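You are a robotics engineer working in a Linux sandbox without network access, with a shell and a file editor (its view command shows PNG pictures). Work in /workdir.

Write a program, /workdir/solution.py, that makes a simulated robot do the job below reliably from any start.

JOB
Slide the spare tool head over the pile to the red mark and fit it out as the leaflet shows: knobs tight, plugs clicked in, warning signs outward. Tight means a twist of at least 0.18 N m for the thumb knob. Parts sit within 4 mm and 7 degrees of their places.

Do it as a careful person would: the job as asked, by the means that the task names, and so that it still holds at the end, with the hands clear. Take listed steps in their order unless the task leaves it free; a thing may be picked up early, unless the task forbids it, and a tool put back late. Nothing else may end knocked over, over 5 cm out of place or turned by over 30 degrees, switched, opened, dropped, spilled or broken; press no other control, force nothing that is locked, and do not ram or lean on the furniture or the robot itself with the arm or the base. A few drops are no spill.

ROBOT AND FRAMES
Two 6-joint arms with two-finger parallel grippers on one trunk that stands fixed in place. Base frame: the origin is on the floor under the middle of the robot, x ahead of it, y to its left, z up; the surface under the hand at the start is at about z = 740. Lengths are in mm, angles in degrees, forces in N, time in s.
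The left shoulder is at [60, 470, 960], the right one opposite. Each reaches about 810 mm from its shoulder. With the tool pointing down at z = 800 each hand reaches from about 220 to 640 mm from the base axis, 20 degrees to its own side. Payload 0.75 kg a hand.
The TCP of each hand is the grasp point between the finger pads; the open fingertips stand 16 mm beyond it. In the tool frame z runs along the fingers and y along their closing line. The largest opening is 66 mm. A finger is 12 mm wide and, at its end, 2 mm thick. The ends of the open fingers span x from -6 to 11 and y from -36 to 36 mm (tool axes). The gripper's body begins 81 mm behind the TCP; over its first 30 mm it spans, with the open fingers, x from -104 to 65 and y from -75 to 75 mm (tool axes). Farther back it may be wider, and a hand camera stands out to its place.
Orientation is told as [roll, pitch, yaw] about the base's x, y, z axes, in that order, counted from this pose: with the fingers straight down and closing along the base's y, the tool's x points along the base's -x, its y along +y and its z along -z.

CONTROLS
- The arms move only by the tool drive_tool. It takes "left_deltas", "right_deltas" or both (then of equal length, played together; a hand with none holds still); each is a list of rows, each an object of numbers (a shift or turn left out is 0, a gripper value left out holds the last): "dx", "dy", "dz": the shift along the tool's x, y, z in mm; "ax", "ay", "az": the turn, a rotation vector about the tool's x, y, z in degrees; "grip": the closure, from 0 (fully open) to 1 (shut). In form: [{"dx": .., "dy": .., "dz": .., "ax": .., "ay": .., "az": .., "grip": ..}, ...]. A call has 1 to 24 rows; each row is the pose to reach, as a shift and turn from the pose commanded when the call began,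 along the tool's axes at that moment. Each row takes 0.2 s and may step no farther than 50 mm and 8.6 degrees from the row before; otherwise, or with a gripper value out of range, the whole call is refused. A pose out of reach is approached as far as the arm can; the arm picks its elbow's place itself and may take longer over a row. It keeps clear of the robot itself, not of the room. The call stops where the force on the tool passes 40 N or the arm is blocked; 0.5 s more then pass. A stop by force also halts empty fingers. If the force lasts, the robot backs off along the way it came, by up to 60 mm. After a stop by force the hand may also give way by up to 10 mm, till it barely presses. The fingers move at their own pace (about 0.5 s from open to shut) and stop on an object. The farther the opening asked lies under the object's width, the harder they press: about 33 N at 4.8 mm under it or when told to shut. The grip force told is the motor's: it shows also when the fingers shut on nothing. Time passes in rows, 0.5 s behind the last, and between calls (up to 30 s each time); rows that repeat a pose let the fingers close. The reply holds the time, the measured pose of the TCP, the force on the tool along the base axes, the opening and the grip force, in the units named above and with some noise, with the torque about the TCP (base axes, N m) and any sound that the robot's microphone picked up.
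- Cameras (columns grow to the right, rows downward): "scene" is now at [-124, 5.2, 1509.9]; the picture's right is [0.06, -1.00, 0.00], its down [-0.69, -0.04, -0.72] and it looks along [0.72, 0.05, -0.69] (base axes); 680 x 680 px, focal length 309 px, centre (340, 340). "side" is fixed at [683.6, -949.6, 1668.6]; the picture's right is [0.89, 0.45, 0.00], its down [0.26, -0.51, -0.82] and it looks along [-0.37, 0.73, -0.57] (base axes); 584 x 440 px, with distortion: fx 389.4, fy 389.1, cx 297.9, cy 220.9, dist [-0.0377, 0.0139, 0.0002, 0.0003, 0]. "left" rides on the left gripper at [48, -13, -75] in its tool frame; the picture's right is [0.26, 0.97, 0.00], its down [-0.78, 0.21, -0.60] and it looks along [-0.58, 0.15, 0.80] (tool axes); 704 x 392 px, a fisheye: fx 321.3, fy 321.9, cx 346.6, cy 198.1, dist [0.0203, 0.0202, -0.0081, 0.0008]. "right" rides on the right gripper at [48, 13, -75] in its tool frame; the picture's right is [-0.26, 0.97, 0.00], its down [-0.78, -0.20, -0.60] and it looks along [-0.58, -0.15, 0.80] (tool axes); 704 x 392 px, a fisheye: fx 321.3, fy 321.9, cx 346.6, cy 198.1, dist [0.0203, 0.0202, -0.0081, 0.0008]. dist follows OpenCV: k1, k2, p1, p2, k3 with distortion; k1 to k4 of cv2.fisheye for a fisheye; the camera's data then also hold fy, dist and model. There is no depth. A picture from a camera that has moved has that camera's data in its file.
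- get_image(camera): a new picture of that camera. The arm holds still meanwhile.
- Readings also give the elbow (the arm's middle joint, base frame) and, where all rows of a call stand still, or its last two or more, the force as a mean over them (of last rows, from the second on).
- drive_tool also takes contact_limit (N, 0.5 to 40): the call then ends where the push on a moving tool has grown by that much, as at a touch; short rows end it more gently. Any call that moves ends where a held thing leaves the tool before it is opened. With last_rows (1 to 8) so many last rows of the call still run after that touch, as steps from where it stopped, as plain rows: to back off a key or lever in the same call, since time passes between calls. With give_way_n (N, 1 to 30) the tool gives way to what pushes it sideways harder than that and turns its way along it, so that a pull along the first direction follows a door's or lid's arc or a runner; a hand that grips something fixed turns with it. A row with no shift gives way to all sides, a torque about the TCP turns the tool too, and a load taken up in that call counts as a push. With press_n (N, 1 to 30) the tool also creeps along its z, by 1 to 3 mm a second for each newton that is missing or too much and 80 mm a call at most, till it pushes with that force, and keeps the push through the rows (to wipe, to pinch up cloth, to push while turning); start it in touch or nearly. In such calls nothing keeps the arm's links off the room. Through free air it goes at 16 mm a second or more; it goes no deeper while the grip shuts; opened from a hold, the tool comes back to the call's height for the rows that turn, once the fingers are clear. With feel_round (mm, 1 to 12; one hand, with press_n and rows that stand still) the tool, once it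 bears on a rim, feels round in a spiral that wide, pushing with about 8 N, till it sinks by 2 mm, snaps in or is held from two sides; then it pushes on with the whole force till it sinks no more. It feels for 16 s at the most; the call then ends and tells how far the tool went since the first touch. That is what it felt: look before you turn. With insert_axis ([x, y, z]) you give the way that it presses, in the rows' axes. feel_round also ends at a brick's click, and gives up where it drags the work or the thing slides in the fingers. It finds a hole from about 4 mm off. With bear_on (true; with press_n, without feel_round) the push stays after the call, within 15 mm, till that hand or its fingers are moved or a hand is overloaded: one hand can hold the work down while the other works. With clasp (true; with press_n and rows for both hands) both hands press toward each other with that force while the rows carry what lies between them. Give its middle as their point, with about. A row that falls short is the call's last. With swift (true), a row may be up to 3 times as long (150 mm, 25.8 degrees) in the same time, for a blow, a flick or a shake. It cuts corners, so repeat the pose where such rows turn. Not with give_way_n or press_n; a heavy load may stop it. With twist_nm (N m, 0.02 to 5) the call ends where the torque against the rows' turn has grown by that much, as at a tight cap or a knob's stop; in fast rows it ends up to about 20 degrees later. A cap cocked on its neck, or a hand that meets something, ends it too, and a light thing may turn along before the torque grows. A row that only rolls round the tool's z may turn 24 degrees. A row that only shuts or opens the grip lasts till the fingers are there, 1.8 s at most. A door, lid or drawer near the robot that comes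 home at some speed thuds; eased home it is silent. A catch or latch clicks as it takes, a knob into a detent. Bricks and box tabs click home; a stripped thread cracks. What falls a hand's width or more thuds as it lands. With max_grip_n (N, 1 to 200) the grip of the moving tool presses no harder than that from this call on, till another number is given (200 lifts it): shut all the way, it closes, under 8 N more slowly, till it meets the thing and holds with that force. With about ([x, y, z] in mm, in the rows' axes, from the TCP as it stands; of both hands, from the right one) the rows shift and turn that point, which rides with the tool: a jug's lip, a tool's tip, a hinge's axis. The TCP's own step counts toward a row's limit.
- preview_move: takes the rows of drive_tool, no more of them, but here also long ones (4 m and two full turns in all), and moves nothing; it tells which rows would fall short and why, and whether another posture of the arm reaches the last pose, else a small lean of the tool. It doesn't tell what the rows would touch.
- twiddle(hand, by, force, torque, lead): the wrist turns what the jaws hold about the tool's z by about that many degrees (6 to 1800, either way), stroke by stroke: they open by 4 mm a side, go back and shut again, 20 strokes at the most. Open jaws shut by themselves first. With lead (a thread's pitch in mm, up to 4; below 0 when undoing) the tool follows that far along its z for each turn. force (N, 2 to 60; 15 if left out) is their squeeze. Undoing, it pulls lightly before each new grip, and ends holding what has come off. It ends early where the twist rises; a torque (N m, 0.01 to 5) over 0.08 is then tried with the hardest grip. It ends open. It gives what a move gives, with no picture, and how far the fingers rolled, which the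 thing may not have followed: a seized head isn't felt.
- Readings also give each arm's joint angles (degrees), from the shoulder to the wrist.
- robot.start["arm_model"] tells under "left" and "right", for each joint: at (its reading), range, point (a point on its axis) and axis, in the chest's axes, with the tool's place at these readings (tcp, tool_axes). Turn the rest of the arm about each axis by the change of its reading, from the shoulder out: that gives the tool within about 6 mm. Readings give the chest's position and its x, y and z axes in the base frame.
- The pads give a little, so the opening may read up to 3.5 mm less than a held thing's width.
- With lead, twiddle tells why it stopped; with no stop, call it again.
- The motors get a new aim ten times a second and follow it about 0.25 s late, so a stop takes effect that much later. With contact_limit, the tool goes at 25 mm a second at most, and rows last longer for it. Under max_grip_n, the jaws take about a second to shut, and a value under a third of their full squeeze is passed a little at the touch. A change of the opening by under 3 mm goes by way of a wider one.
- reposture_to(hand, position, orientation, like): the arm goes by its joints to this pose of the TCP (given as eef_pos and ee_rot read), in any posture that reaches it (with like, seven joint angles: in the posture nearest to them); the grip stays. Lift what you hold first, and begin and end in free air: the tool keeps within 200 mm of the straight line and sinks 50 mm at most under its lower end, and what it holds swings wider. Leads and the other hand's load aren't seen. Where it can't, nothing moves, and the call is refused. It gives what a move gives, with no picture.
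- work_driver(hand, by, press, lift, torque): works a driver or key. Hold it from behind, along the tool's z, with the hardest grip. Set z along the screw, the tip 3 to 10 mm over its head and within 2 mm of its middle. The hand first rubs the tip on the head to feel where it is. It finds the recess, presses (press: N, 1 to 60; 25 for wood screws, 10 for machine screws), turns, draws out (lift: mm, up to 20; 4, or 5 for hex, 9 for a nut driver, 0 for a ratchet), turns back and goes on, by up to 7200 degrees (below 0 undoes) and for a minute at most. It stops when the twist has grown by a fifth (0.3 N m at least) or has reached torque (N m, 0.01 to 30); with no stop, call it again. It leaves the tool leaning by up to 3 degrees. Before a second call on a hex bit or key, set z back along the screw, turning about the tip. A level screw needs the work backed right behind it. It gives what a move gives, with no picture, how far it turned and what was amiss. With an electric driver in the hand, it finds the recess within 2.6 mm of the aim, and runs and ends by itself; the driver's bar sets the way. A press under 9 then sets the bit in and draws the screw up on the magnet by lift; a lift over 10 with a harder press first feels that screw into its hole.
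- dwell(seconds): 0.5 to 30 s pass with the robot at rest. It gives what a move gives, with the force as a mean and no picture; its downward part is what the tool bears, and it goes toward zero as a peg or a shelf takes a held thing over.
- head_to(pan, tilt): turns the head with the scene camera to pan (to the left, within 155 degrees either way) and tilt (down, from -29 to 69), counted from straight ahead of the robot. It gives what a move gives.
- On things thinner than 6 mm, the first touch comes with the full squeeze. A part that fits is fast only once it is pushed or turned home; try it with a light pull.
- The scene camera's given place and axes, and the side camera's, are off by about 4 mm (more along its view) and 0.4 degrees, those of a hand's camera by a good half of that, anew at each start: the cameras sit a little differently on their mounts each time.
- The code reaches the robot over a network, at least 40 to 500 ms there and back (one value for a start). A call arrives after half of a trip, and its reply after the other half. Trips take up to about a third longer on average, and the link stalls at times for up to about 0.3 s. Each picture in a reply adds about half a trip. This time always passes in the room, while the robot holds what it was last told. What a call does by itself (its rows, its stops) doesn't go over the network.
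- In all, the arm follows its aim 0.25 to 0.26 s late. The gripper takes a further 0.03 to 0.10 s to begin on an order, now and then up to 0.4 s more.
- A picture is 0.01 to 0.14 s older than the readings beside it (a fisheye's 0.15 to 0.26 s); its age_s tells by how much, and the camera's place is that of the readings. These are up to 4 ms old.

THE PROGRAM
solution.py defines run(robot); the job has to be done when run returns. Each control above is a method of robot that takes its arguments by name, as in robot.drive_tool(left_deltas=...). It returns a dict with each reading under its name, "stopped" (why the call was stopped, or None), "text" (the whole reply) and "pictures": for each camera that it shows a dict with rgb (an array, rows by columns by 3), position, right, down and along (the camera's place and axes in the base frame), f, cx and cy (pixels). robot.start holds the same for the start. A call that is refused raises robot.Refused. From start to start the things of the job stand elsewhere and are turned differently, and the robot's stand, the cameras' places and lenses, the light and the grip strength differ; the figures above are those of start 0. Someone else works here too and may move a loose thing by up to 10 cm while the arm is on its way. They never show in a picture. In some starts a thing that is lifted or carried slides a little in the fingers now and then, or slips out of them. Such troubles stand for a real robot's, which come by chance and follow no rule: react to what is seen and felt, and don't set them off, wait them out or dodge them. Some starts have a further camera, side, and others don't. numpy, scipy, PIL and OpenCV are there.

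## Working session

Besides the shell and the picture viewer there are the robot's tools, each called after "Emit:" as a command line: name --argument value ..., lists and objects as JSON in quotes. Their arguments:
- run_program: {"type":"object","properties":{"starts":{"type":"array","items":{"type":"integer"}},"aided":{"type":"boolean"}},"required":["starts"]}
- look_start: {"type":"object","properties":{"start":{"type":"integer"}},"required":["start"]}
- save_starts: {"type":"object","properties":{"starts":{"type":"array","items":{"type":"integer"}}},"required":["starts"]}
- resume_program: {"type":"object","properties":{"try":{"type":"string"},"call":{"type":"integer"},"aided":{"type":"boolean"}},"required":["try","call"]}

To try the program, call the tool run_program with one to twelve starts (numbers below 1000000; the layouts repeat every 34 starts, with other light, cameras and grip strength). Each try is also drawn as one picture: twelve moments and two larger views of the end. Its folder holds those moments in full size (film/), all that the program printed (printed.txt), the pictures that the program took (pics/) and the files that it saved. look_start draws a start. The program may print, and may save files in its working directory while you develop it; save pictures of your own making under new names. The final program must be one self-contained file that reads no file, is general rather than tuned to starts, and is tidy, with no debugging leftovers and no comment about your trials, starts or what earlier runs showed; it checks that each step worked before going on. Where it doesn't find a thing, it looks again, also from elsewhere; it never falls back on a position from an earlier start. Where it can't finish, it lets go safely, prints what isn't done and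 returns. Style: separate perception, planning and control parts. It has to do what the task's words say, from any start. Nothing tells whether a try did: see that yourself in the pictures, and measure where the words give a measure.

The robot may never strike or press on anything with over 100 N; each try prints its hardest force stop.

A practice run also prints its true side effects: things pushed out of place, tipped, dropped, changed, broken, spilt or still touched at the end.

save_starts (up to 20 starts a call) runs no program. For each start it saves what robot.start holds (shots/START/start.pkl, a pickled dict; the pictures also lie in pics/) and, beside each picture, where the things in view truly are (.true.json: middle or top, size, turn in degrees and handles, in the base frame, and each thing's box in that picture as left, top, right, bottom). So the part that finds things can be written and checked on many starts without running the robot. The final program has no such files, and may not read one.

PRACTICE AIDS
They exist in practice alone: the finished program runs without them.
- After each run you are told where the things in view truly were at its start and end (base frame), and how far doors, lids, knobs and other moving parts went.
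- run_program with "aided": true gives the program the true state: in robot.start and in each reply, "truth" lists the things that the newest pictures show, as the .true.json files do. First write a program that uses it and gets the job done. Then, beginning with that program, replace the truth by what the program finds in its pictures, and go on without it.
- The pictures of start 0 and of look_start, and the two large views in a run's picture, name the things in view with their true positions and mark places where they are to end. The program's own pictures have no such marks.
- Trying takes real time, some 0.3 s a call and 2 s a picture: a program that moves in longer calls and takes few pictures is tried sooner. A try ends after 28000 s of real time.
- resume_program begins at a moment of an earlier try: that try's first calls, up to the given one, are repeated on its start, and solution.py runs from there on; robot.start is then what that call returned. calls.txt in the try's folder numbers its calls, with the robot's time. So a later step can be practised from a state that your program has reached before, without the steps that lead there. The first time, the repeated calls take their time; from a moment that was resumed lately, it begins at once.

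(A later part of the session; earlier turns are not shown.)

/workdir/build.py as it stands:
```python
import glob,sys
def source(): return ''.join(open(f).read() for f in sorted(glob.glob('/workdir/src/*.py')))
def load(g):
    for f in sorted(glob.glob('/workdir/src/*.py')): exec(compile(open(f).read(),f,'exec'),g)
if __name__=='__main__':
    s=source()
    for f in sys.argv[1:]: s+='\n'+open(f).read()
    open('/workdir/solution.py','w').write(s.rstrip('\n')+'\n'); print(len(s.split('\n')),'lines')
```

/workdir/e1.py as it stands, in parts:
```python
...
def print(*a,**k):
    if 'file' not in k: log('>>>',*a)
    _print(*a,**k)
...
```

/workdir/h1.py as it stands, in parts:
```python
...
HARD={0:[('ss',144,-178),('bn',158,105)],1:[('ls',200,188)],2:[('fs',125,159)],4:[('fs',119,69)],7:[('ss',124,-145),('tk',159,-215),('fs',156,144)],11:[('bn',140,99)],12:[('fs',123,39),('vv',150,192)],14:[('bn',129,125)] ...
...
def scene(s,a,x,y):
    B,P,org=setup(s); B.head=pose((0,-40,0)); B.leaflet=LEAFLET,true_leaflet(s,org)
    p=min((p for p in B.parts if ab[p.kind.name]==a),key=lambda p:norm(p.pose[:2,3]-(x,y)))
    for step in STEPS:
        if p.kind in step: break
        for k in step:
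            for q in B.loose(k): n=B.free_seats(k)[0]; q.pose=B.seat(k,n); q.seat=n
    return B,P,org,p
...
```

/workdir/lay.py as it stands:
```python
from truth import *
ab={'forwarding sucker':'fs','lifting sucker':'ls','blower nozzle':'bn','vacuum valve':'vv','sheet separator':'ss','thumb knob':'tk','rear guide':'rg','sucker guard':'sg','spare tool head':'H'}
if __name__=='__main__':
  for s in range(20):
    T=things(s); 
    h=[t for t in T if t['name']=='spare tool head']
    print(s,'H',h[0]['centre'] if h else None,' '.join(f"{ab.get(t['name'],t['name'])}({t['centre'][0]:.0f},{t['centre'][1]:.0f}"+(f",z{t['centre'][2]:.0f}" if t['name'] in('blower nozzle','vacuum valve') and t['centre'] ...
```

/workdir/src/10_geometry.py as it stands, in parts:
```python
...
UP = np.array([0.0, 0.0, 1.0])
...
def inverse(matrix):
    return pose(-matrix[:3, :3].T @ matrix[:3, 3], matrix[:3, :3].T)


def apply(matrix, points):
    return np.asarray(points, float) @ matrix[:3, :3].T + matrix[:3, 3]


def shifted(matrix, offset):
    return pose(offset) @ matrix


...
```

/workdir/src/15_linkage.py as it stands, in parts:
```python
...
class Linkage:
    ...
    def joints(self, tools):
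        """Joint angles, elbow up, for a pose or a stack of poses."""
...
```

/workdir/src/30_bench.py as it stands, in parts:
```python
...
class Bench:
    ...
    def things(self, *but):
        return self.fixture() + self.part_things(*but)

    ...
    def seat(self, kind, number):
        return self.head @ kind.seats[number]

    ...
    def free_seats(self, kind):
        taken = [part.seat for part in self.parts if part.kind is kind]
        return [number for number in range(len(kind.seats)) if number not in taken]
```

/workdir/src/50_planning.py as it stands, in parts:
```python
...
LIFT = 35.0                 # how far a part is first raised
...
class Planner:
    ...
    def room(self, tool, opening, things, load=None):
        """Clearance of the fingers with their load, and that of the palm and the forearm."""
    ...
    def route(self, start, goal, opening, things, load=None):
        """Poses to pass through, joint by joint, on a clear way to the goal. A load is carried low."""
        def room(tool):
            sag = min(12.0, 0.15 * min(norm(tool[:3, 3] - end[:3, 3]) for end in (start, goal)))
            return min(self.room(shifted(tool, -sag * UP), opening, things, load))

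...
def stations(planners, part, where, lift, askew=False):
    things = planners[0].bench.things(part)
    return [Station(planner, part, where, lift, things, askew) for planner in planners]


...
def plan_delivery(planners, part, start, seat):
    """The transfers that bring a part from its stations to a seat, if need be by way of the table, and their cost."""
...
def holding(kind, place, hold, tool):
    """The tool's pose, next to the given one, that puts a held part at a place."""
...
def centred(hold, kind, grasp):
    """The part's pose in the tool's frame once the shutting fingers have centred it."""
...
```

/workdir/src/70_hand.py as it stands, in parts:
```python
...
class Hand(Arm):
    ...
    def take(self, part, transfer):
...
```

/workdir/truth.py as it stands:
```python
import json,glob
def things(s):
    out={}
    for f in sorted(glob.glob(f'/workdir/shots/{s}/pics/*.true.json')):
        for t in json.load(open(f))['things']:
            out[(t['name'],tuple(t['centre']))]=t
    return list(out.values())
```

```bash
cd /workdir && python build.py && cat p1.py && (timeout 550 python p2.py 16 17 19)
```

```text
2382 lines
from dev import *
from truth import things
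from tw import truth_parts
from lay import ab
def setup(s):
    T=things(s); h=[t for t in T if t['name']=='spare tool head'][0]; org=np.array([h['centre'][0]+1,h['centre'][1]-1,740.])
    B=Bench(pose(-org)); B.parts=truth_parts(T,org,globals()); P=[]
    for side,y in(('left',470),('right',-470)):
        C=Calibration(Linkage((60,y,960)),pose((48,0,-75))); C.start_from(B.base); P.append(Planner(side,C,B))
    return B,P,org
def d(st): return f"{angle_between(st.tool[:3,2],-UP):.0f}/{heading(-st.tool[:2,0]):.0f}"
if __name__=='__main__':
  for s in map(int,sys.argv[1:]):
    B,P,org=setup(s); B.head=pose((0,-40,0)); t0=time.time(); out=[]
    for k in KINDS:
        while B.loose(k) and B.free_seats(k):
            r=plan_step(P,k)
            if not r: p=B.loose(k)[0]; n=B.free_seats(k)[0]; out.append(f"{ab[k.name]}{n}:FAIL{p.pose[:2,3].round()}")
            else:
                p,n,ts=r; out.append(f"{ab[k.name]}{n}:"+'+'.join(f"{t.side[0]}{t.cost:.0f}({d(t.take)}>{d(t.put)})" if t.cost>4 else t.side[0] for t in ts))
            p.pose=B.seat(k,n); p.seat=n
    print(s,org[:2],f'{time.time()-t0:.0f}s',' '.join(out),flush=True)
16 ss 12s r4(g11,0/66s0o16>0/-90) room[ 9. 20.] NOROUTE | r8(g10,10/-114s0o16>10/90) room[ 8. 20.] z228/228/148
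17 ss 3s r4(g10,20/23s0o16>20/90) room[12. 20.] NOROUTE | r5(g10,30/23s0o16>30/90) room[12. 20.] z304/305/148
19 ss 11s r7(g0,26/142s23o21>20/-0) room[ 7. 20.] NOROUTE | r7(g0,26/142s23o21>20/-0) room[ 7. 20.] NOROUTE
```

```bash
cd /workdir && cat src/60_arm.py && cat e1.py && cat lg.py
```

```text
# =============================================================================
# Control: one arm
# =============================================================================

class Arm:
    """Moves one arm in the fixture's frame, allowing for the sag and play of its joints.

    A joint rests while its aim lies within its play of a certain lead over it, and is
    dragged along beyond that. Within the play it creeps slowly toward the middle.
    """

    SAG = vec(0, 2.65, 0.8, 0, 1.5, 0)                  # degrees per metre of lever
    PLAY, PLAY_BY_LEVER = vec(0.15, 0.1, 0.52, 0.12, 0.28, 0.2), vec(0, 1.8, 0, 0, 0, 0)
    CREEP = vec(0.07, 0.02, 0.11, 0.04, 0.11, 0.07)     # share of the way to the middle, per second
    STIFFNESS = vec(100, 280, 500, 20, 55, 20)          # N m per radian

    def __init__(self, robot, side):
        self.robot, self.side = robot, side
        self.outward = 1 if side == "left" else -1
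        self.linkage = Linkage(vec(*robot.start["chest position"]) + robot.start["arm_model"][side]["point"][1])
        self._note(robot.start)
        camera = View(robot.start["pictures"][side]).read_pose
        mount = pose((47.6, -12.8 * self.outward, -75), self.read_tool[:3, :3].T @ camera[:3, :3])
        self.camera_offset = camera[:3, 3] - apply(self.read_tool, mount[:3, 3])
        self.calibration = Calibration(self.linkage, mount)
        self.command = self.read_tool       # the pose that the robot was last told, in its base frame
        self.bias = np.zeros(6)             # what the last moves added to the joints' leads
        self.drift = np.eye(4)              # what the last picture added to the calibration
        self.adrift = True                  # whether the command is known only roughly, as after a stop
        self.closure = 0.0
        self.clicked = False                # whether a click was heard since this was last reset

    # -- readings ----------------------------------------------------------------

    def _note(self, reading):
        self.reading = reading
        self.joints, self.read_at = self.linkage.joints(self.read_tool), time.process_time()

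    def read(self, name):
        return self.reading[f"{self.side}_{name}"]

    @property
    def read_tool(self):
        axes = Rotation.from_euler("xyz", self.read("ee_rot"), degrees=True).as_matrix() @ DOWNWARD
        return pose(self.read("eef_pos"), axes)

    @property
    def tool(self):
        return self.drift @ self.calibration.tool(self.joints)

    @property
    def width(self):
        return self.read("width")

    @property
    def twist(self):
        """The torque that the hand gives about its own axis, in N m."""
        return -float(self.read("moment") @ self.read_tool[:3, 2])

    def picture(self):
        """A view from the hand's camera, posed by the calibration."""
        view = View(self.robot.get_image(camera=self.side)["pictures"][self.side], self.width)
        flange = shifted(view.read_pose, -self.camera_offset) @ inverse(self.calibration.read_mount)
        self.joints, self.read_at = self.linkage.joints(flange), time.process_time()
        view.pose = self.drift @ self.calibration.camera(self.joints)
        view.mount = self.calibration.seen_mount
        return view

    # -- the joints' sag and play ------------------------------------------------

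    def _slack(self, joints, force=0 * UP):
        """How far each joint's aim leads it at rest under a force, and its play about that."""
        levers = self.linkage.jacobian(joints)[:3] * np.degrees(0.001)
        give = np.degrees(force @ levers / self.STIFFNESS)
        return self.SAG * levers[2] + give, self.PLAY - self.PLAY_BY_LEVER * levers[2]

    def _aim(self, joints, sense=0.0, force=0 * UP):
        """The command under which the joints, moving in this sense, come to rest here."""
        lead, play = self._slack(joints, force)
        return self.linkage.tool(joints + lead + play * sense)

    def _learn_bias(self, before, commands):
        """A joint that the last row dragged along shows where the edge of its play is."""
        lead, play = self._slack(self.joints)
        middles = self.linkage.joints(np.array(commands)) - lead - self.bias
        for middle in middles:
            before = before.clip(middle - play, middle + play)
        miss, strain = before - self.joints, middles[-1] - self.joints
        if np.abs(miss).max() < 1.0:
            gain = 0.2 * miss * (np.abs(middles[-1] - before) > 0.99 * play)
            self.bias = (self.bias + gain.clip(strain - play, strain + play)).clip(-0.5, 0.5)

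    def _joints_for(self, tools):
        return self.calibration.joints(inverse(self.drift) @ np.array(tools))

    # -- commands ----------------------------------------------------------------

    def drive(self, aims, **options):
        """Run through the commands, a row or more for each. False if the robot stopped short."""
        poses, last, before = [], self.command, self.joints
        longest = 3 if options.get("swift") else 1
        for aim in aims:
            step = twist_between(last, aim)
            count = 1 + int(max(norm(step[:3]) / 49, norm(step[3:]) / 8.5) / longest)
            poses += [blend(last, aim, (i + 1) / count) for i in range(count)]
            last = aim
        while poses:
            count = 8 if longest > 1 and norm(twist_between(self.command, poses[:8][-1])[3:]) > 100 else 24
            steps = [inverse(self.command) @ p for p in poses[:count]]
            rows = [dict(zip(("dx", "dy", "dz", "ax", "ay", "az", "grip"),
                             map(float, np.r_[step[:3, 3], turn_vector(step), self.closure])))
                    for step in steps]
            self._note(self.robot.drive_tool(**{f"{self.side}_deltas": rows}, **options))
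            self.clicked |= any(line.startswith("heard") and ("snap" in line or "click" in line)
                                for line in self.reading["text"].splitlines())
            if self.reading["stopped"] or "out of reach" in self.reading["text"]:
                self.command, self.adrift = self.read_tool, True
                return False
            self.command, poses = poses[:count][-1], poses[count:]
        self._learn_bias(before, aims)
        return True

    def anchor(self, tool):
        """Go to a pose by the joints; from then on the command is known."""
        self.command, self.adrift = self._aim(self._joints_for(tool)), False
        angles = Rotation.from_matrix(self.command[:3, :3] @ DOWNWARD).as_euler("xyz", degrees=True)
        self._note(self.robot.reposture_to(hand=self.side, position=self.command[:3, 3].tolist(),
                                           orientation=angles.tolist(), like=self.read("joint angles")))

    def travel(self, tools, force=0 * UP, swift=False, pace=45.0):
        """Pass through the poses, joint by joint, bearing down with a force."""
        aims, last = [], self.joints
        for joints in self._joints_for(tools):
            change = joints - last
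            sweep = self.linkage.jacobian(last + change / 2) @ change
            count = 1 + int(max(norm(sweep[:3]) / pace, norm(sweep[3:]) / (22 if swift else 8.3)))
            sense = (change / 0.1).clip(-1, 1)
            aims += [self._aim(last + change * (i + 1) / count, sense, force) for i in range(count)]
            last = joints
        return self.drive(aims + aims[-1:], swift=swift)

    def line(self, goal, pace=12.0):
        """Go to a pose in a straight line."""
        start = self.tool
        count = 1 + int(norm(goal[:3, 3] - start[:3, 3]) / pace)
        return self.travel([blend(start, goal, (i + 1) / count) for i in range(count)])

    def glide(self, shift, point=PINCH, pace=8.0):
        """Shift a point of the tool in a straight line, and leave the commanded turn as it is.

        This is the arm's steadiest motion. The rows are found by trying them on the
        model of the joints.
        """
        command, joints, start = self.command, self.joints, apply(self.tool, point)
        lead, play = self._slack(joints)
        strain = self.linkage.joints(command) - lead - self.bias - joints
        joints = joints + strain.clip(-play, play) * self.CREEP * min(4.0, time.process_time() - self.read_at + 0.4)
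        swing, heeded = self.linkage.jacobian(joints)[:3, 0], np.eye(3)
        if abs(shift @ unit(swing)) < 0.35:     # the waist is left in the middle of its play
            command, heeded = shifted(command, -strain[0] * swing), heeded - np.outer(unit(swing), unit(swing))
        aims, count = [], 1 + int(norm(shift) / pace)
        for i in range(count):
            for _ in range(60):
                middle = self.linkage.joints(command) - lead - self.bias
                rest = (joints + (middle - joints) * self.CREEP / count).clip(middle - play, middle + play)
                reached = apply(self.drift @ self.calibration.tool(rest), point)
                miss = heeded @ (start + shift * (i + 1) / count - reached)
                if norm(miss) < 0.08 or self.linkage.stretch(command) > self.linkage.FULL_STRETCH:
                    break
                command = shifted(command, 0.45 * miss @ self.calibration.stand[:3, :3])
            aims.append(command)
            joints = rest
        if not self.drive(aims):
            raise Trouble(f"the {self.side} hand was stopped")

    def settle(self, goal, point, slack, tries=3):
        """Glide till a point of the tool is within slack (along x, y and z) of the goal."""
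        for _ in range(tries):
            miss = goal - apply(self.tool, point)
            if norm(miss / slack) <= 1:
                return
            self.glide(miss, point)

    def press(self, force, rows=3):
        """Bear on what the tool touches with about this force; 0 takes all strain off the joints."""
        sense = np.sign(force @ self.linkage.jacobian(self.joints)[:3])
        aim = self._aim(self.joints, sense, force)
        return self.drive([blend(self.command, aim, min(1.0, (i + 1) / 2)) for i in range(rows)])

    def set_opening(self, width, squeeze=None):
        """Open or shut the fingers where the hand stands."""
        closure, self.closure = self.closure, float(np.clip(1 - width / OPENING, 0, 1))
        if closure == self.closure:
            return
        options = {"max_grip_n": squeeze} if squeeze else {}
        self.drive([self.command] * 2, **options)
# experiment harness (dev only)
import os,pickle,sys,time,traceback
sys.path.insert(0,'/workdir')
from lay import ab
np.set_printoptions(suppress=True,precision=2,linewidth=170)
N=[0]; _log=open('log.txt','w')
def log(*a): print(*a,file=_log,flush=True)
def f2(x): return '['+' '.join(f'{v:.1f}' for v in np.ravel(x))+']'
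def snd(r): return [l[:200] for l in r['text'].split('\n') if l and not l.startswith(('left_','right_','time_s','chest','head pan','stops so far','left joints','right joints'))]
def save(v,tag,**extra):
    os.makedirs('cap',exist_ok=True); N[0]+=1
    pickle.dump(dict(rgb=v.rgb,focal=v.focal,centre=v.centre,warp=v.warp,pose=v.pose,mount=v.mount,width=v.width,head=JOB[0].bench.head[1,3],**extra),open(f'cap/{N[0]:03d}_{tag}.pkl','wb')); return N[0]
def wrap_(owner,name,after=None,before=None):
    f=getattr(owner,name) if not isinstance(owner,dict) else owner[name]
    def g(*a,**k):
        if before: before(*a,**k)
        r=f(*a,**k)
        if after: after(r,*a,**k)
        return r
    if isinstance(owner,dict): owner[name]=g
    else: setattr(owner,name,g)
G=globals(); JOB=[None]; T0=time.time(); _print=print
def print(*a,**k):
    if 'file' not in k: log('>>>',*a)
    _print(*a,**k)
def now(): return max(h.reading['time_s'] for h in JOB[0].hands.values())
def _held(r,v,kind,hold,screens):
    h,f=r; p=pose(apply(inverse(hold),PINCH)); n=save(v,'held',kind=kind.name,where=v.tool@h)
    log(f'   [{n}] held',f2(twist_between(hold@p,h@p)),round(f.support,2),f.count,'cam',v.fit and round(v.fit.support,2),'w',v.width)
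wrap_(G,'fit_held',_held)
def _stand(r,v,part,screens,*x,**k):
    w,f=r; n=save(v,'pre',kind=part.kind.name,where=w); log(f'   [{n}] pre',f2(twist_between(part.pose,w)),round(f.support,2),f.count,'cam',v.fit and (round(v.fit.support,2),v.fit.count))
wrap_(G,'fit_standing',_stand)
def _drive(r,a,*x,**k):
    s=snd(a.reading)
    if s: log('   !',a.side,a.reading['time_s'],s)
wrap_(Arm,'drive',_drive)
wrap_(Hand,'shift_tip',lambda r,a,place,off,*x,**k: log('   tip to',f2(off),f2(a.tip_miss(place)),a.read('wrist_force')))
wrap_(Hand,'settle_tip',lambda r,a,place,off,*x,**k: log('   settle',f2(off),f2(a.tip_miss(place)-off)))
def _seated(r,v,part,screens):
    w,f=r; n=save(v,'seated',kind=part.kind.name,where=w); log(f'   [{n}] seated',ab[part.kind.name],f2(twist_between(part.pose,w)),'z',round(w[2,3],1),round(f.support,2),f.count,'cam',v.fit and round(v.fit.support,2))
wrap_(G,'fit_seated',_seated)
wrap_(Bench,'move_head',lambda r,b,d:log('   HEAD moved',round(d,1),'to',round(b.head[1,3],1)))
wrap_(Arm,'press',lambda r,a,F,*x:norm(F) and log('   press',F[2],a.read('wrist_force'),f2(a.tool[:3,3])))
wrap_(Arm,'travel',lambda r,a,T,force=0*UP,**k:norm(force) and log('    twist',round(a.twist,2),a.read('wrist_force'),a.width,a.read('finger_force')))
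wrap_(Job,'__init__',lambda r,j,robot:JOB.__setitem__(0,j))
wrap_(Job,'locate',lambda r,j:log('located',j.busy.side,now(),f2(j.bench.base[:3,3])))
wrap_(Job,'calibrate',lambda V,j,h:log('cal',h.side,[v.fit and round(v.fit.support,2) for v in V],f2(h.calibration.errors[:6])))
wrap_(Survey,'add',lambda r,s,v:save(v,'sv',fit=v.fit and v.fit.support))
wrap_(Job,'search',lambda r,j,s,w:log('== searched',len(s.views),N[0],now(),' '.join(ab[p.kind.name]+f2(p.pose[:3,3].round()).replace('.0','')+'L'*int(p.pose[2,2]<.9) for p in j.bench.parts if p.seat is None),'missing',[ab[k.name] for k in KINDS if j.bench.missing(k)]))
def _st(s): return f"{angle_between(s.tool[:3,2],-UP):.0f}/{heading(-s.tool[:2,0]):.0f}"
wrap_(Job,'move',before=lambda j,part,seat,ts:log('==',ab[part.kind.name],seat,ts[0].side,len(ts),'g',ts[0].grasp,_st(ts[0].take),_st(ts[0].put),'cost',round(ts[0].cost,1),'t',now()))
wrap_(Hand,'tighten',before=lambda a,k,st:log('== tighten',st.side,st.lean,st.sweep,'t',now()))
wrap_(Hand,'slide',before=lambda a,st:log('== slide',a.side,_st(st),'t',now()))
wrap_(Hand,'square',before=lambda a,p,st:log('== square 0',a.side,'1',_st(st),'t',now()))
_run=run
def run(robot):
    try: _run(robot)
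    except Exception: log(traceback.format_exc())
    log('real time',round(time.time()-T0),'robot',now())
"summary of runs: python lg.py RUN"
import sys,glob,re
for d in sorted(glob.glob(f'runs/{sys.argv[1]}*')):
    out=[]; cur=None
    for l in open(d+'/log.txt'):
        if l.startswith('== searched'): out.append('S('+l.split()[2]+l[l.index('missing')+7:].strip().replace('[]','')+')')
        elif l.startswith('== slide'): out.append('slide')
        elif l.startswith('== tighten'): w=l.split(); cur=[f'T{w[2][0]}{w[3]}',0,'']; out.append(cur)
        elif l.startswith('=='): w=l.split(); cur=[w[1]+w[2]+w[3][0]+'+'*(int(w[4])-1),0,'']; out.append(cur)
        elif l.startswith('>>>'): out.append('<'+l[4:].strip().replace('Trying again: ','')+'>')
        elif 'tip to' in l and cur and cur[0][0]!='T':
            m=re.findall(r'-?\d+\.\d',l); 
            if prev.startswith('   settle'): cur[1]+=1
        elif 'twist' in l and cur: cur[2]=':'+l.split()[1]
        elif l.startswith('   !') and 'snap' not in l: out.append('!'+l[l.index('['):][:70].strip())
        elif l.startswith('real') or 'Error' in l: out.append(l.strip())
        prev=l
    print(d[5:],' '.join(o if isinstance(o,str) else o[0]+(f'x{o[1]}' if o[1]>1 else '')+o[2] for o in out))
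```

```bash
cd /workdir && cat > p3.py <<'EOF'
from h1 import *
s=int(sys.argv[1])
for a,x,y in HARD[s]:
    B,P,org,p=scene(s,a,x,y); st=stations(P,p,p.pose,LIFT,True)
    for n in B.free_seats(p.kind):
        ts,c=plan_delivery(P,p,st,n)
        if c==np.inf: continue
        pl=P[ts[0].side=='right']; t=ts[0]; th=B.things(p); hold=centred(inverse(t.take.tool)@p.pose,p.kind,t.grasp); k=p.kind
        load=apply(hold,k.skin); w=k.widths[t.grasp]
        start=shifted(t.take.tool,LIFT*UP)
        goal=shifted(holding(k,shifted(B.seat(k,n)@k.slant,k.lead_in),hold,t.put.tool),(k.entry+11)*UP)
        print(s,a,n,len(ts),'start',np.round(pl.room(start,w,th,load),1),'goal',np.round(pl.room(goal,w,th,load),1),start[:3,3].round(),goal[:3,3].round(), 'q',pl.calibration.joints(np.array([start,goal])).round())
        try: print([T[:3,3].round() for T in pl.route(start,goal,w,th,load)])
        except Trouble as e: print(e)
EOF
for s in 16 17 19; do python p3.py $s; done
```

```text
16 ss 0 1 start [ 5.9 20. ] goal [ 7.5 20. ] [  17. -233.  112.] [ -74. -128.  138.] q [[ 25.  34.  80.   0.  66. -41.]
 [ 41.  30.  82.   2.  70. 130.]]
[array([  17., -233.,  218.]), array([ -74., -128.,  218.]), array([ -74., -128.,  138.])]
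16 ss 1 1 start [ 5.9 20. ] goal [ 6.9 20. ] [  16. -236.  113.] [-74.  47. 139.] q [[ 27.  39.  71.  -6.  77. 143.]
 [ 51.  55.  36.   8.  83. -39.]]
[array([  16., -236.,  219.]), array([-86.,  31., 219.]), array([-74.,  47., 139.])]
17 ss 0 1 start [12. 20.] goal [ 6. 20.] [ 156. -308.  113.] [ -74. -127.  139.] q [[ 17.  46.  60.   3.  54.  -8.]
 [ 39.  29.  86.  21.  56. -61.]]
[array([ 156., -308.,  219.]), array([ -74., -127.,  219.]), array([ -74., -127.,  139.])]
17 ss 1 1 start [12. 20.] goal [ 5.3 20. ] [ 155. -308.  112.] [-74.  43. 138.] q [[ 16.  40.  74.   6.  36. -11.]
 [ 50.  51.  49.  24.  60. -48.]]
[array([ 155., -308.,  218.]), array([-74.,  43., 218.]), array([-74.,  43., 138.])]
19 ss 0 1 start [ 6.4 20. ] goal [12. 20.] [ 128. -210.  109.] [ -86. -126.  136.] q [[   9.   52.   52.   27.   73. -137.]
 [  43.   16.  108.  -17.   45.   54.]]
[array([ 128., -210.,  216.]), array([ -86., -126.,  216.]), array([ -86., -126.,  136.])]
19 ss 1 1 start [ 6.4 20. ] goal [12. 20.] [ 128. -210.  109.] [-86.  46. 136.] q [[   9.   52.   52.   27.   73. -137.]
 [  57.   39.   69.  -16.   64.   63.]]
[array([ 128., -210.,  216.]), array([-86.,  46., 216.]), array([-86.,  46., 136.])]
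```

```bash
cd /workdir && python build.py e1.py
```

```text
2443 lines
```

Emit:
run_program --starts '[1,2,6,14,16,17,19,8]' --aided true

```text
start 1: the program ran to its end; ended at 1898 s after 888 calls; force stops 0; side effects: none; picture: runs/032_start1/film.png
truly, at the start (base frame, mm): lifting sucker middle [356.0, 448.0, 777.0], turned 21.0 degrees; forwarding sucker middle [350.0, 215.0, 777.0], turned 103.0 degrees; sheet separator middle [364.0, -24.0, 774.0], turned -8.0 degrees; rear guide middle [545.0, -340.0, 777.0], turned -90.0 degrees; lifting sucker middle [740.0, 158.0, 777.0], turned -145.0 degrees; forwarding sucker middle [627.0, 178.0, 777.0], turned 159.0 degrees; sheet separator middle [374.0, -178.0, 774.0], turned -76.0 degrees; rear guide middle [545.0, -430.0, 777.0], turned -90.0 degrees; sucker guard middle [615.0, -385.0, 764.0], turned -90.0 degrees; blower nozzle middle [691.0, 335.0, 763.0], turned 79.0 degrees; thumb knob middle [419.0, -272.0, 754.0], turned 10.0 degrees; blower nozzle middle [335.0, 101.0, 763.0], turned 15.0 degrees; thumb knob middle [423.0, -454.0, 754.0], turned 141.0 degrees; vacuum valve middle [408.0, 139.0, 761.0], turned 91.0 degrees; spare tool head middle [539.0, -29.0, 836.0], slid to 0.0 (shut 0.0, open 40.0)
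truly, at the end (base frame, mm): lifting sucker middle [529.0, -45.0, 829.0], turned 61.0 degrees; forwarding sucker middle [533.0, 4.0, 829.0], turned 153.0 degrees; sheet separator middle [463.0, 16.0, 809.0], turned -91.0 degrees; rear guide middle [523.0, 52.0, 825.0], turned -89.0 degrees; lifting sucker middle [530.0, -94.0, 829.0], turned -173.0 degrees; forwarding sucker middle [531.0, -145.0, 829.0], turned 147.0 degrees; sheet separator middle [463.0, -157.0, 809.0], turned -90.0 degrees; rear guide middle [523.0, -194.0, 825.0], turned -90.0 degrees; sucker guard middle [505.0, -71.0, 864.0], turned -90.0 degrees; blower nozzle middle [482.0, -48.0, 840.0], turned 42.0 degrees; thumb knob middle [482.0, -156.0, 858.0], turned -3.0 degrees; blower nozzle middle [482.0, -92.0, 840.0], turned -28.0 degrees; thumb knob middle [482.0, 16.0, 858.0], turned 68.0 degrees; vacuum valve middle [586.0, -100.0, 853.0], turned 72.0 degrees
truly, parts that move: spare tool head slides from 0 (shut) to 40 (open) mm: 0 at the start, 0 to 44.2 on the way, 40.1 at the end
The head stands at the mark and is fitted out.

start 2: the program ran to its end; ended at 1824 s after 843 calls; force stops 0; side effects: none; picture: runs/032_start2/film.png
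truly, at the start (base frame, mm): lifting sucker middle [466.0, 233.0, 777.0], turned -45.0 degrees; forwarding sucker middle [615.0, 179.0, 777.0], turned 0.0 degrees; sheet separator middle [328.0, -16.0, 774.0], turned -74.0 degrees; rear guide middle [495.0, -290.0, 777.0], turned -90.0 degrees; lifting sucker middle [350.0, 179.0, 777.0], turned 117.0 degrees; forwarding sucker middle [638.0, 244.0, 777.0], turned 125.0 degrees; sheet separator middle [296.0, -174.0, 774.0], turned -49.0 degrees; rear guide middle [495.0, -380.0, 777.0], turned -90.0 degrees; sucker guard middle [565.0, -335.0, 764.0], turned -90.0 degrees; blower nozzle middle [639.0, 370.0, 763.0], turned -74.0 degrees; thumb knob middle [727.0, -327.0, 754.0], turned 114.0 degrees; blower nozzle middle [346.0, 505.0, 763.0], turned -15.0 degrees; thumb knob middle [352.0, -73.0, 754.0], turned -165.0 degrees; vacuum valve middle [306.0, 332.0, 761.0], turned -96.0 degrees; spare tool head middle [489.0, 21.0, 836.0], slid to 0.0 (shut 0.0, open 40.0)
truly, at the end (base frame, mm): lifting sucker middle [479.0, -43.0, 829.0], turned -4.0 degrees; forwarding sucker middle [481.0, -95.0, 829.0], turned -97.0 degrees; sheet separator middle [413.0, 67.0, 809.0], turned -90.0 degrees; rear guide middle [474.0, 103.0, 825.0], turned -90.0 degrees; lifting sucker middle [479.0, 5.0, 829.0], turned 160.0 degrees; forwarding sucker middle [483.0, 54.0, 829.0], turned 106.0 degrees; sheet separator middle [414.0, -107.0, 809.0], turned -90.0 degrees; rear guide middle [473.0, -144.0, 825.0], turned -90.0 degrees; sucker guard middle [454.0, -20.0, 864.0], turned -90.0 degrees; blower nozzle middle [432.0, -42.0, 840.0], turned -108.0 degrees; thumb knob middle [432.0, 66.0, 858.0], turned 122.0 degrees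; blower nozzle middle [432.0, 2.0, 839.0], turned 15.0 degrees; thumb knob middle [432.0, -106.0, 858.0], turned 168.0 degrees; vacuum valve middle [536.0, -50.0, 854.0], turned 111.0 degrees
truly, parts that move: spare tool head slides from 0 (shut) to 40 (open) mm: 0 at the start, 0 to 41.6 on the way, 40.1 at the end
Trying again: the forwarding sucker is not where it was.
Trying again: the forwarding sucker is not where it was.
Trying again: the forwarding sucker was missed by the fingers.
Trying again: the forwarding sucker is not where it was.
The head stands at the mark and is fitted out.

start 6: the program ran to its end; ended at 1518 s after 690 calls; force stops 0; side effects: none; picture: runs/032_start6/film.png
truly, at the start (base frame, mm): lifting sucker middle [517.0, 438.0, 777.0], turned -86.0 degrees; forwarding sucker middle [666.0, 248.0, 777.0], turned -93.0 degrees; sheet separator middle [432.0, -484.0, 774.0], turned 37.0 degrees; rear guide middle [445.0, -290.0, 777.0], turned -90.0 degrees; lifting sucker middle [268.0, 38.0, 777.0], turned 48.0 degrees; forwarding sucker middle [271.0, 203.0, 777.0], turned -108.0 degrees; sheet separator middle [641.0, -423.0, 774.0], turned -178.0 degrees; rear guide middle [445.0, -380.0, 777.0], turned -90.0 degrees; sucker guard middle [515.0, -335.0, 764.0], turned -90.0 degrees; blower nozzle middle [303.0, -14.0, 763.0], turned -1.0 degrees; thumb knob middle [313.0, -225.0, 754.0], turned 87.0 degrees; blower nozzle middle [310.0, -101.0, 763.0], turned -56.0 degrees; thumb knob middle [579.0, -290.0, 754.0], turned 141.0 degrees; vacuum valve middle [522.0, 226.0, 752.0], turned 168.0 degrees; spare tool head middle [439.0, 21.0, 836.0], slid to 0.0 (shut 0.0, open 40.0)
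truly, at the end (base frame, mm): lifting sucker middle [429.0, 4.0, 829.0], turned -136.0 degrees; forwarding sucker middle [432.0, -94.0, 829.0], turned -152.0 degrees; sheet separator middle [363.0, -106.0, 809.0], turned -90.0 degrees; rear guide middle [424.0, 103.0, 825.0], turned -91.0 degrees; lifting sucker middle [430.0, -44.0, 829.0], turned -43.0 degrees; forwarding sucker middle [432.0, 52.0, 829.0], turned -78.0 degrees; sheet separator middle [363.0, 65.0, 809.0], turned -90.0 degrees; rear guide middle [423.0, -144.0, 825.0], turned -90.0 degrees; sucker guard middle [405.0, -20.0, 864.0], turned -90.0 degrees; blower nozzle middle [382.0, -43.0, 840.0], turned 6.0 degrees; thumb knob middle [382.0, -107.0, 858.0], turned 62.0 degrees; blower nozzle middle [382.0, 1.0, 839.0], turned -41.0 degrees; thumb knob middle [382.0, 65.0, 858.0], turned 137.0 degrees; vacuum valve middle [486.0, -51.0, 854.0], turned -162.0 degrees
truly, parts that move: spare tool head slides from 0 (shut) to 40 (open) mm: 0 at the start, 0 to 43.3 on the way, 40.8 at the end
The head stands at the mark and is fitted out.

start 14: the program ran to its end; ended at 1910 s after 838 calls; force stops 0; side effects: none; picture: runs/032_start14/film.png
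truly, at the start (base frame, mm): lifting sucker middle [341.0, 324.0, 777.0], turned 178.0 degrees; forwarding sucker middle [675.0, 372.0, 777.0], turned 107.0 degrees; sheet separator middle [345.0, -55.0, 774.0], turned 109.0 degrees; rear guide middle [495.0, -190.0, 777.0], turned -90.0 degrees; lifting sucker middle [376.0, 599.0, 777.0], turned -51.0 degrees; forwarding sucker middle [291.0, 427.0, 777.0], turned 150.0 degrees; sheet separator middle [419.0, -232.0, 774.0], turned 135.0 degrees; rear guide middle [495.0, -280.0, 777.0], turned -90.0 degrees; sucker guard middle [565.0, -235.0, 764.0], turned -90.0 degrees; blower nozzle middle [329.0, 481.0, 763.0], turned 56.0 degrees; thumb knob middle [275.0, -98.0, 754.0], turned 16.0 degrees; blower nozzle middle [619.0, 245.0, 763.0], turned 47.0 degrees; thumb knob middle [622.0, -208.0, 754.0], turned -46.0 degrees; vacuum valve middle [673.0, 470.0, 761.0], turned 89.0 degrees; spare tool head middle [489.0, 121.0, 836.0], slid to 0.0 (shut 0.0, open 40.0)
truly, at the end (base frame, mm): lifting sucker middle [479.0, 105.0, 829.0], turned 168.0 degrees; forwarding sucker middle [481.0, 6.0, 829.0], turned 96.0 degrees; sheet separator middle [413.0, 165.0, 809.0], turned -90.0 degrees; rear guide middle [474.0, 204.0, 825.0], turned -90.0 degrees; lifting sucker middle [481.0, 56.0, 829.0], turned 178.0 degrees; forwarding sucker middle [483.0, 154.0, 829.0], turned 120.0 degrees; sheet separator middle [413.0, -6.0, 809.0], turned -90.0 degrees; rear guide middle [474.0, -43.0, 825.0], turned -89.0 degrees; sucker guard middle [455.0, 81.0, 864.0], turned -90.0 degrees; blower nozzle middle [432.0, 102.0, 839.0], turned -24.0 degrees; thumb knob middle [432.0, 166.0, 858.0], turned 66.0 degrees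; blower nozzle middle [432.0, 58.0, 839.0], turned 178.0 degrees; thumb knob middle [432.0, -6.0, 858.0], turned -67.0 degrees; vacuum valve middle [536.0, 50.0, 854.0], turned 27.0 degrees
truly, parts that move: spare tool head slides from 0 (shut) to 40 (open) mm: 0 at the start, 0 to 40.6 on the way, 40 at the end
Trying again: the blower nozzle is not where it was.
Trying again: the blower nozzle is not where it was.
Trying again: the blower nozzle is not where it was.
The head stands at the mark and is fitted out.

start 16: the program ran to its end; ended at 1269 s after 633 calls; force stops 0; side effects: none; picture: runs/032_start16/film.png
truly, at the start (base frame, mm): lifting sucker middle [306.0, 371.0, 777.0], turned 174.0 degrees; forwarding sucker middle [699.0, 341.0, 777.0], turned -167.0 degrees; sheet separator middle [315.0, -2.0, 774.0], turned 77.0 degrees; rear guide middle [495.0, -340.0, 777.0], turned -90.0 degrees; lifting sucker middle [302.0, 207.0, 777.0], turned -104.0 degrees; forwarding sucker middle [418.0, 463.0, 777.0], turned -6.0 degrees; sheet separator middle [519.0, -271.0, 774.0], turned 66.0 degrees; rear guide middle [495.0, -430.0, 777.0], turned -90.0 degrees; sucker guard middle [565.0, -385.0, 764.0], turned -90.0 degrees; blower nozzle middle [388.0, 99.0, 763.0], turned 133.0 degrees; thumb knob middle [312.0, -227.0, 754.0], turned 40.0 degrees; blower nozzle middle [587.0, 239.0, 766.0], turned 1.0 degrees; thumb knob middle [321.0, -300.0, 754.0], turned -166.0 degrees; vacuum valve middle [696.0, 291.0, 761.0], turned 78.0 degrees; spare tool head middle [489.0, -29.0, 836.0], slid to 0.0 (shut 0.0, open 40.0)
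truly, at the end (base frame, mm): lifting sucker middle [479.0, -90.0, 829.0], turned 63.0 degrees; forwarding sucker middle [483.0, 6.0, 829.0], turned 173.0 degrees; sheet separator middle [413.0, 18.0, 809.0], turned -90.0 degrees; rear guide middle [495.0, -340.0, 777.0], turned -90.0 degrees; lifting sucker middle [480.0, -44.0, 829.0], turned -26.0 degrees; forwarding sucker middle [482.0, -142.0, 829.0], turned -86.0 degrees; sheet separator middle [414.0, -152.0, 809.0], turned -90.0 degrees; rear guide middle [495.0, -430.0, 777.0], turned -90.0 degrees; sucker guard middle [565.0, -385.0, 764.0], turned -90.0 degrees; blower nozzle middle [432.0, -89.0, 839.0], turned 53.0 degrees; thumb knob middle [432.0, 19.0, 858.0], turned -69.0 degrees; blower nozzle middle [432.0, -45.0, 839.0], turned -38.0 degrees; thumb knob middle [432.0, -153.0, 858.0], turned 163.0 degrees; vacuum valve middle [708.0, 233.0, 752.0], turned 13.0 degrees
truly, parts that move: spare tool head slides from 0 (shut) to 40 (open) mm: 0 at the start, 0 to 41.8 on the way, 37.1 at the end
Trying again: the vacuum valve is not where it was.
Not done: 1 x vacuum valve not fitted; 1 x sucker guard not fitted; 2 x rear guide not fitted.

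start 17: the program did not end by itself; ended at 104 s after 57 calls; force stops 0; side effects: none; picture: runs/032_start17/film.png
truly, at the start (base frame, mm): lifting sucker middle [323.0, 139.0, 777.0], turned -95.0 degrees; forwarding sucker middle [599.0, 274.0, 777.0], turned -18.0 degrees; sheet separator middle [642.0, -274.0, 774.0], turned -157.0 degrees; rear guide middle [495.0, -290.0, 777.0], turned -90.0 degrees; lifting sucker middle [377.0, 204.0, 777.0], turned 155.0 degrees; forwarding sucker middle [383.0, 5.0, 777.0], turned -114.0 degrees; sheet separator middle [295.0, -420.0, 774.0], turned 3.0 degrees; rear guide middle [495.0, -380.0, 777.0], turned -90.0 degrees; sucker guard middle [565.0, -335.0, 764.0], turned -90.0 degrees; blower nozzle middle [353.0, 362.0, 766.0], turned 19.0 degrees; thumb knob middle [299.0, -274.0, 754.0], turned -80.0 degrees; blower nozzle middle [356.0, 85.0, 763.0], turned 113.0 degrees; thumb knob middle [386.0, -365.0, 754.0], turned 179.0 degrees; vacuum valve middle [477.0, 186.0, 771.0], turned 84.0 degrees; spare tool head middle [489.0, 21.0, 836.0], slid to 0.0 (shut 0.0, open 40.0)
truly, at the end (base frame, mm): lifting sucker middle [323.0, 139.0, 777.0], turned -95.0 degrees; forwarding sucker middle [599.0, 274.0, 777.0], turned -18.0 degrees; sheet separator middle [642.0, -274.0, 774.0], turned -157.0 degrees; rear guide middle [495.0, -290.0, 777.0], turned -90.0 degrees; lifting sucker middle [377.0, 204.0, 777.0], turned 155.0 degrees; forwarding sucker middle [383.0, 5.0, 777.0], turned -114.0 degrees; sheet separator middle [295.0, -420.0, 774.0], turned 3.0 degrees; rear guide middle [495.0, -380.0, 777.0], turned -90.0 degrees; sucker guard middle [565.0, -335.0, 764.0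], turned -90.0 degrees; blower nozzle middle [353.0, 362.0, 766.0], turned 19.0 degrees; blower nozzle middle [356.0, 85.0, 763.0], turned 113.0 degrees; thumb knob middle [386.0, -365.0, 754.0], turned 179.0 degrees; vacuum valve middle [477.0, 186.0, 771.0], turned 84.0 degrees
truly, parts that move: spare tool head slides from 0 (shut) to 40 (open) mm: 0 at the start, 0 to 0 on the way, 0 at the end

start 19: the program ran to its end; ended at 1361 s after 539 calls; force stops 0; side effects: none; picture: runs/032_start19/film.png
truly, at the start (base frame, mm): lifting sucker middle [335.0, -117.0, 777.0], turned 171.0 degrees; forwarding sucker middle [501.0, 128.0, 777.0], turned -165.0 degrees; sheet separator middle [621.0, -290.0, 774.0], turned 33.0 degrees; rear guide middle [495.0, -390.0, 777.0], turned -90.0 degrees; lifting sucker middle [291.0, 129.0, 777.0], turned -151.0 degrees; forwarding sucker middle [667.0, 134.0, 777.0], turned 47.0 degrees; sheet separator middle [368.0, -393.0, 774.0], turned -172.0 degrees; rear guide middle [495.0, -480.0, 777.0], turned -90.0 degrees; sucker guard middle [565.0, -435.0, 764.0], turned -90.0 degrees; blower nozzle middle [591.0, 368.0, 763.0], turned 117.0 degrees; thumb knob middle [354.0, -267.0, 754.0], turned 179.0 degrees; blower nozzle middle [281.0, 322.0, 763.0], turned 96.0 degrees; thumb knob middle [457.0, -606.0, 754.0], turned 148.0 degrees; vacuum valve middle [290.0, 230.0, 761.0], turned 141.0 degrees; spare tool head middle [489.0, -79.0, 836.0], slid to 0.0 (shut 0.0, open 40.0)
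truly, at the end (base frame, mm): lifting sucker middle [479.0, -96.0, 829.0], turned -169.0 degrees; forwarding sucker middle [454.0, 122.0, 771.0], turned -170.0 degrees; sheet separator middle [413.0, -35.0, 809.0], turned -90.0 degrees; rear guide middle [495.0, -390.0, 777.0], turned -90.0 degrees; lifting sucker middle [481.0, -142.0, 829.0], turned 167.0 degrees; forwarding sucker middle [482.0, -44.0, 829.0], turned 57.0 degrees; sheet separator middle [413.0, -206.0, 809.0], turned -90.0 degrees; rear guide middle [495.0, -480.0, 777.0], turned -90.0 degrees; sucker guard middle [565.0, -435.0, 764.0], turned -90.0 degrees; blower nozzle middle [591.0, 368.0, 763.0], turned 117.0 degrees; thumb knob middle [432.0, -206.0, 858.0], turned 147.0 degrees; blower nozzle middle [281.0, 322.0, 763.0], turned 96.0 degrees; thumb knob middle [432.0, -34.0, 858.0], turned -170.0 degrees; vacuum valve middle [290.0, 230.0, 761.0], turned 141.0 degrees
truly, parts that move: spare tool head slides from 0 (shut) to 40 (open) mm: 0 at the start, 0 to 40.7 on the way, 39.6 at the end
Trying again: the sheet separator was missed by the fingers.
Trying again: the forwarding sucker slipped out of the left hand.
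Not done: 1 x forwarding sucker not fitted; 1 x vacuum valve not fitted; 2 x blower nozzle not fitted; 1 x sucker guard not fitted; 2 x rear guide not fitted.

start 8: the program ran to its end; ended at 1741 s after 770 calls; force stops 0; side effects: none; picture: runs/032_start8/film.png
truly, at the start (base frame, mm): lifting sucker middle [406.0, 293.0, 777.0], turned 33.0 degrees; forwarding sucker middle [614.0, 278.0, 777.0], turned 150.0 degrees; sheet separator middle [335.0, -521.0, 774.0], turned 113.0 degrees; rear guide middle [495.0, -490.0, 777.0], turned -90.0 degrees; lifting sucker middle [626.0, 181.0, 777.0], turned 70.0 degrees; forwarding sucker middle [298.0, -55.0, 777.0], turned 67.0 degrees; sheet separator middle [330.0, -361.0, 774.0], turned 6.0 degrees; rear guide middle [495.0, -580.0, 777.0], turned -90.0 degrees; sucker guard middle [565.0, -535.0, 764.0], turned -90.0 degrees; blower nozzle middle [356.0, -70.0, 763.0], turned 147.0 degrees; thumb knob middle [569.0, -415.0, 754.0], turned -90.0 degrees; blower nozzle middle [315.0, -275.0, 763.0], turned 177.0 degrees; thumb knob middle [654.0, -360.0, 754.0], turned -8.0 degrees; vacuum valve middle [345.0, -114.0, 761.0], turned -127.0 degrees; spare tool head middle [489.0, -179.0, 836.0], slid to 0.0 (shut 0.0, open 40.0)
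truly, at the end (base frame, mm): lifting sucker middle [479.0, -197.0, 829.0], turned -49.0 degrees; forwarding sucker middle [481.0, -147.0, 829.0], turned 69.0 degrees; sheet separator middle [413.0, -135.0, 809.0], turned -90.0 degrees; rear guide middle [474.0, -98.0, 825.0], turned -90.0 degrees; lifting sucker middle [479.0, -245.0, 829.0], turned 9.0 degrees; forwarding sucker middle [481.0, -295.0, 829.0], turned 45.0 degrees; sheet separator middle [413.0, -306.0, 809.0], turned -90.0 degrees; rear guide middle [473.0, -344.0, 825.0], turned -90.0 degrees; sucker guard middle [454.0, -221.0, 864.0], turned -91.0 degrees; blower nozzle middle [432.0, -242.0, 840.0], turned 129.0 degrees; thumb knob middle [432.0, -134.0, 858.0], turned -163.0 degrees; blower nozzle middle [432.0, -198.0, 839.0], turned 176.0 degrees; thumb knob middle [432.0, -306.0, 858.0], turned 26.0 degrees; vacuum valve middle [536.0, -250.0, 854.0], turned 20.0 degrees; spare tool head middle [489.0, -219.0, 836.0], slid to 40.2 (shut 0.0, open 40.0)
truly, parts that move: spare tool head slides from 0 (shut) to 40 (open) mm: 0 at the start, 0 to 40.7 on the way, 40.2 at the end
Trying again: the vacuum valve is not where it was.
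The head stands at the mark and is fitted out.
```

```bash
cd /workdir && python lg.py 032; tail -5 runs/032_start17/log.txt; cat runs/032_start17/printed.txt | tail -5; tail -3 runs/032_start17/calls.txt
```

```text
032_start1 S(26) slide ss0r ss1r square0l tk0r Tr0:0.46 tk1r Tl24:0.47 ls1l ls0l fs1l fs0l+ fs0r vv0r bn0r slide bn1l slide sg0rx5 rg0rx2 rg1r+ rg1lx4 <The head stands at the mark and is fitted out.> real time 1763 robot 1897.9
032_start14 S(26) slide ss0r ss1l tk0r Tl12:0.4 tk1l Tl0:0.53 ls1l ls0l fs1l fs0l vv0l bn1l bn0l <the blower nozzle is not where it was.> S(3) bn0l <the blower nozzle is not where it was.> S(3) bn0l <the blower nozzle is not where it was.> S(3) bn0l sg0r rg0r rg1r+ rg1lx7 <The head stands at the mark and is fitted out.> real time 1799 robot 1910.3
032_start16 S(26) slide ss1r ss0r square0r tk0r Tr0:0.35 tk1r Tl12:0.6 ls1l ls0lx2 fs1l fs0l+ fs0r vv0l <the vacuum valve is not where it was.> S(3) bn1lx2 bn0l <Not done: 1 x vacuum valve not fitted; 1 x sucker guard not fitted; 2 x rear guide not fitted.> real time 1208 robot 1268.9
032_start17 
032_start19 S(26) slide ss0r ss1r <the sheet separator was missed by the fingers.> S(3) ss1r+ ss1r tk1r Tr0:0.48 tk0r Tr0:0.48 ls1r ls0r fs1l fs0l+ !['stopped in row 10 (left hand): the held thing left the tool; the com <the forwarding sucker slipped out of the left hand.> S(21['fs']) <Not done: 1 x forwarding sucker not fitted; 1 x vacuum valve not fitted; 2 x blower nozzle not fitted; 1 x sucker guard not fitted; 2 x rear guide not fitted.> real time 1159 robot 1360.8
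032_start2 S(26) slide ss0r square0r ss1l tk0r Tr0:0.45 tk1rx2 Tl0:0.53 ls1l ls0l fs1l fs0l+ <the forwarding sucker is not where it was.> S(3) fs0l+ <the forwarding sucker is not where it was.> S(3) fs0l+ <the forwarding sucker was missed by the fingers.> S(3) fs0l+ <the forwarding sucker is not where it was.> S(3) fs0l+ fs0r vv0l bn0lx5 bn1l sg0rx2 rg0r rg1r+ rg1l <The head stands at the mark and is fitted out.> real time 1780 robot 1824.0
032_start6 S(29) slide ss0r ss1r tk0r Tr0:0.47 tk1r Tl0:0.48 ls1l ls0r fs1l fs0l vv0l+ vv0r bn0r bn1r sg0r rg0r rg1r+ rg1l <The head stands at the mark and is fitted out.> real time 1464 robot 1518.1
032_start8 S(26) slide ss0r square0r ss1r tk1r Tr0:0.48 tk0r Tr0:0.56 ls0l+ ls1r ls0l+ ls0r fs0r fs1l+ fs1r vv0r <the vacuum valve is not where it was.> S(3) vv0r bn1r bn0rx2 sg0r rg0rx2 rg1rx2 <The head stands at the mark and is fitted out.> real time 1640 robot 1741.2
located left 5.9 [-494.3 -21.9 -740.4]
cal left [0.76, 0.73, 0.78, 0.75, 0.74, 0.75] [-0.0 0.0 -0.3 2.2 0.5 -0.2]
cal right [0.69, 0.74, 0.71, 0.68, 0.7, 0.7] [0.1 0.1 0.0 -2.8 -0.3 -1.6]
55 100.2 s get_image
56 104.2 s drive_tool
57 104.2 s get_image
```

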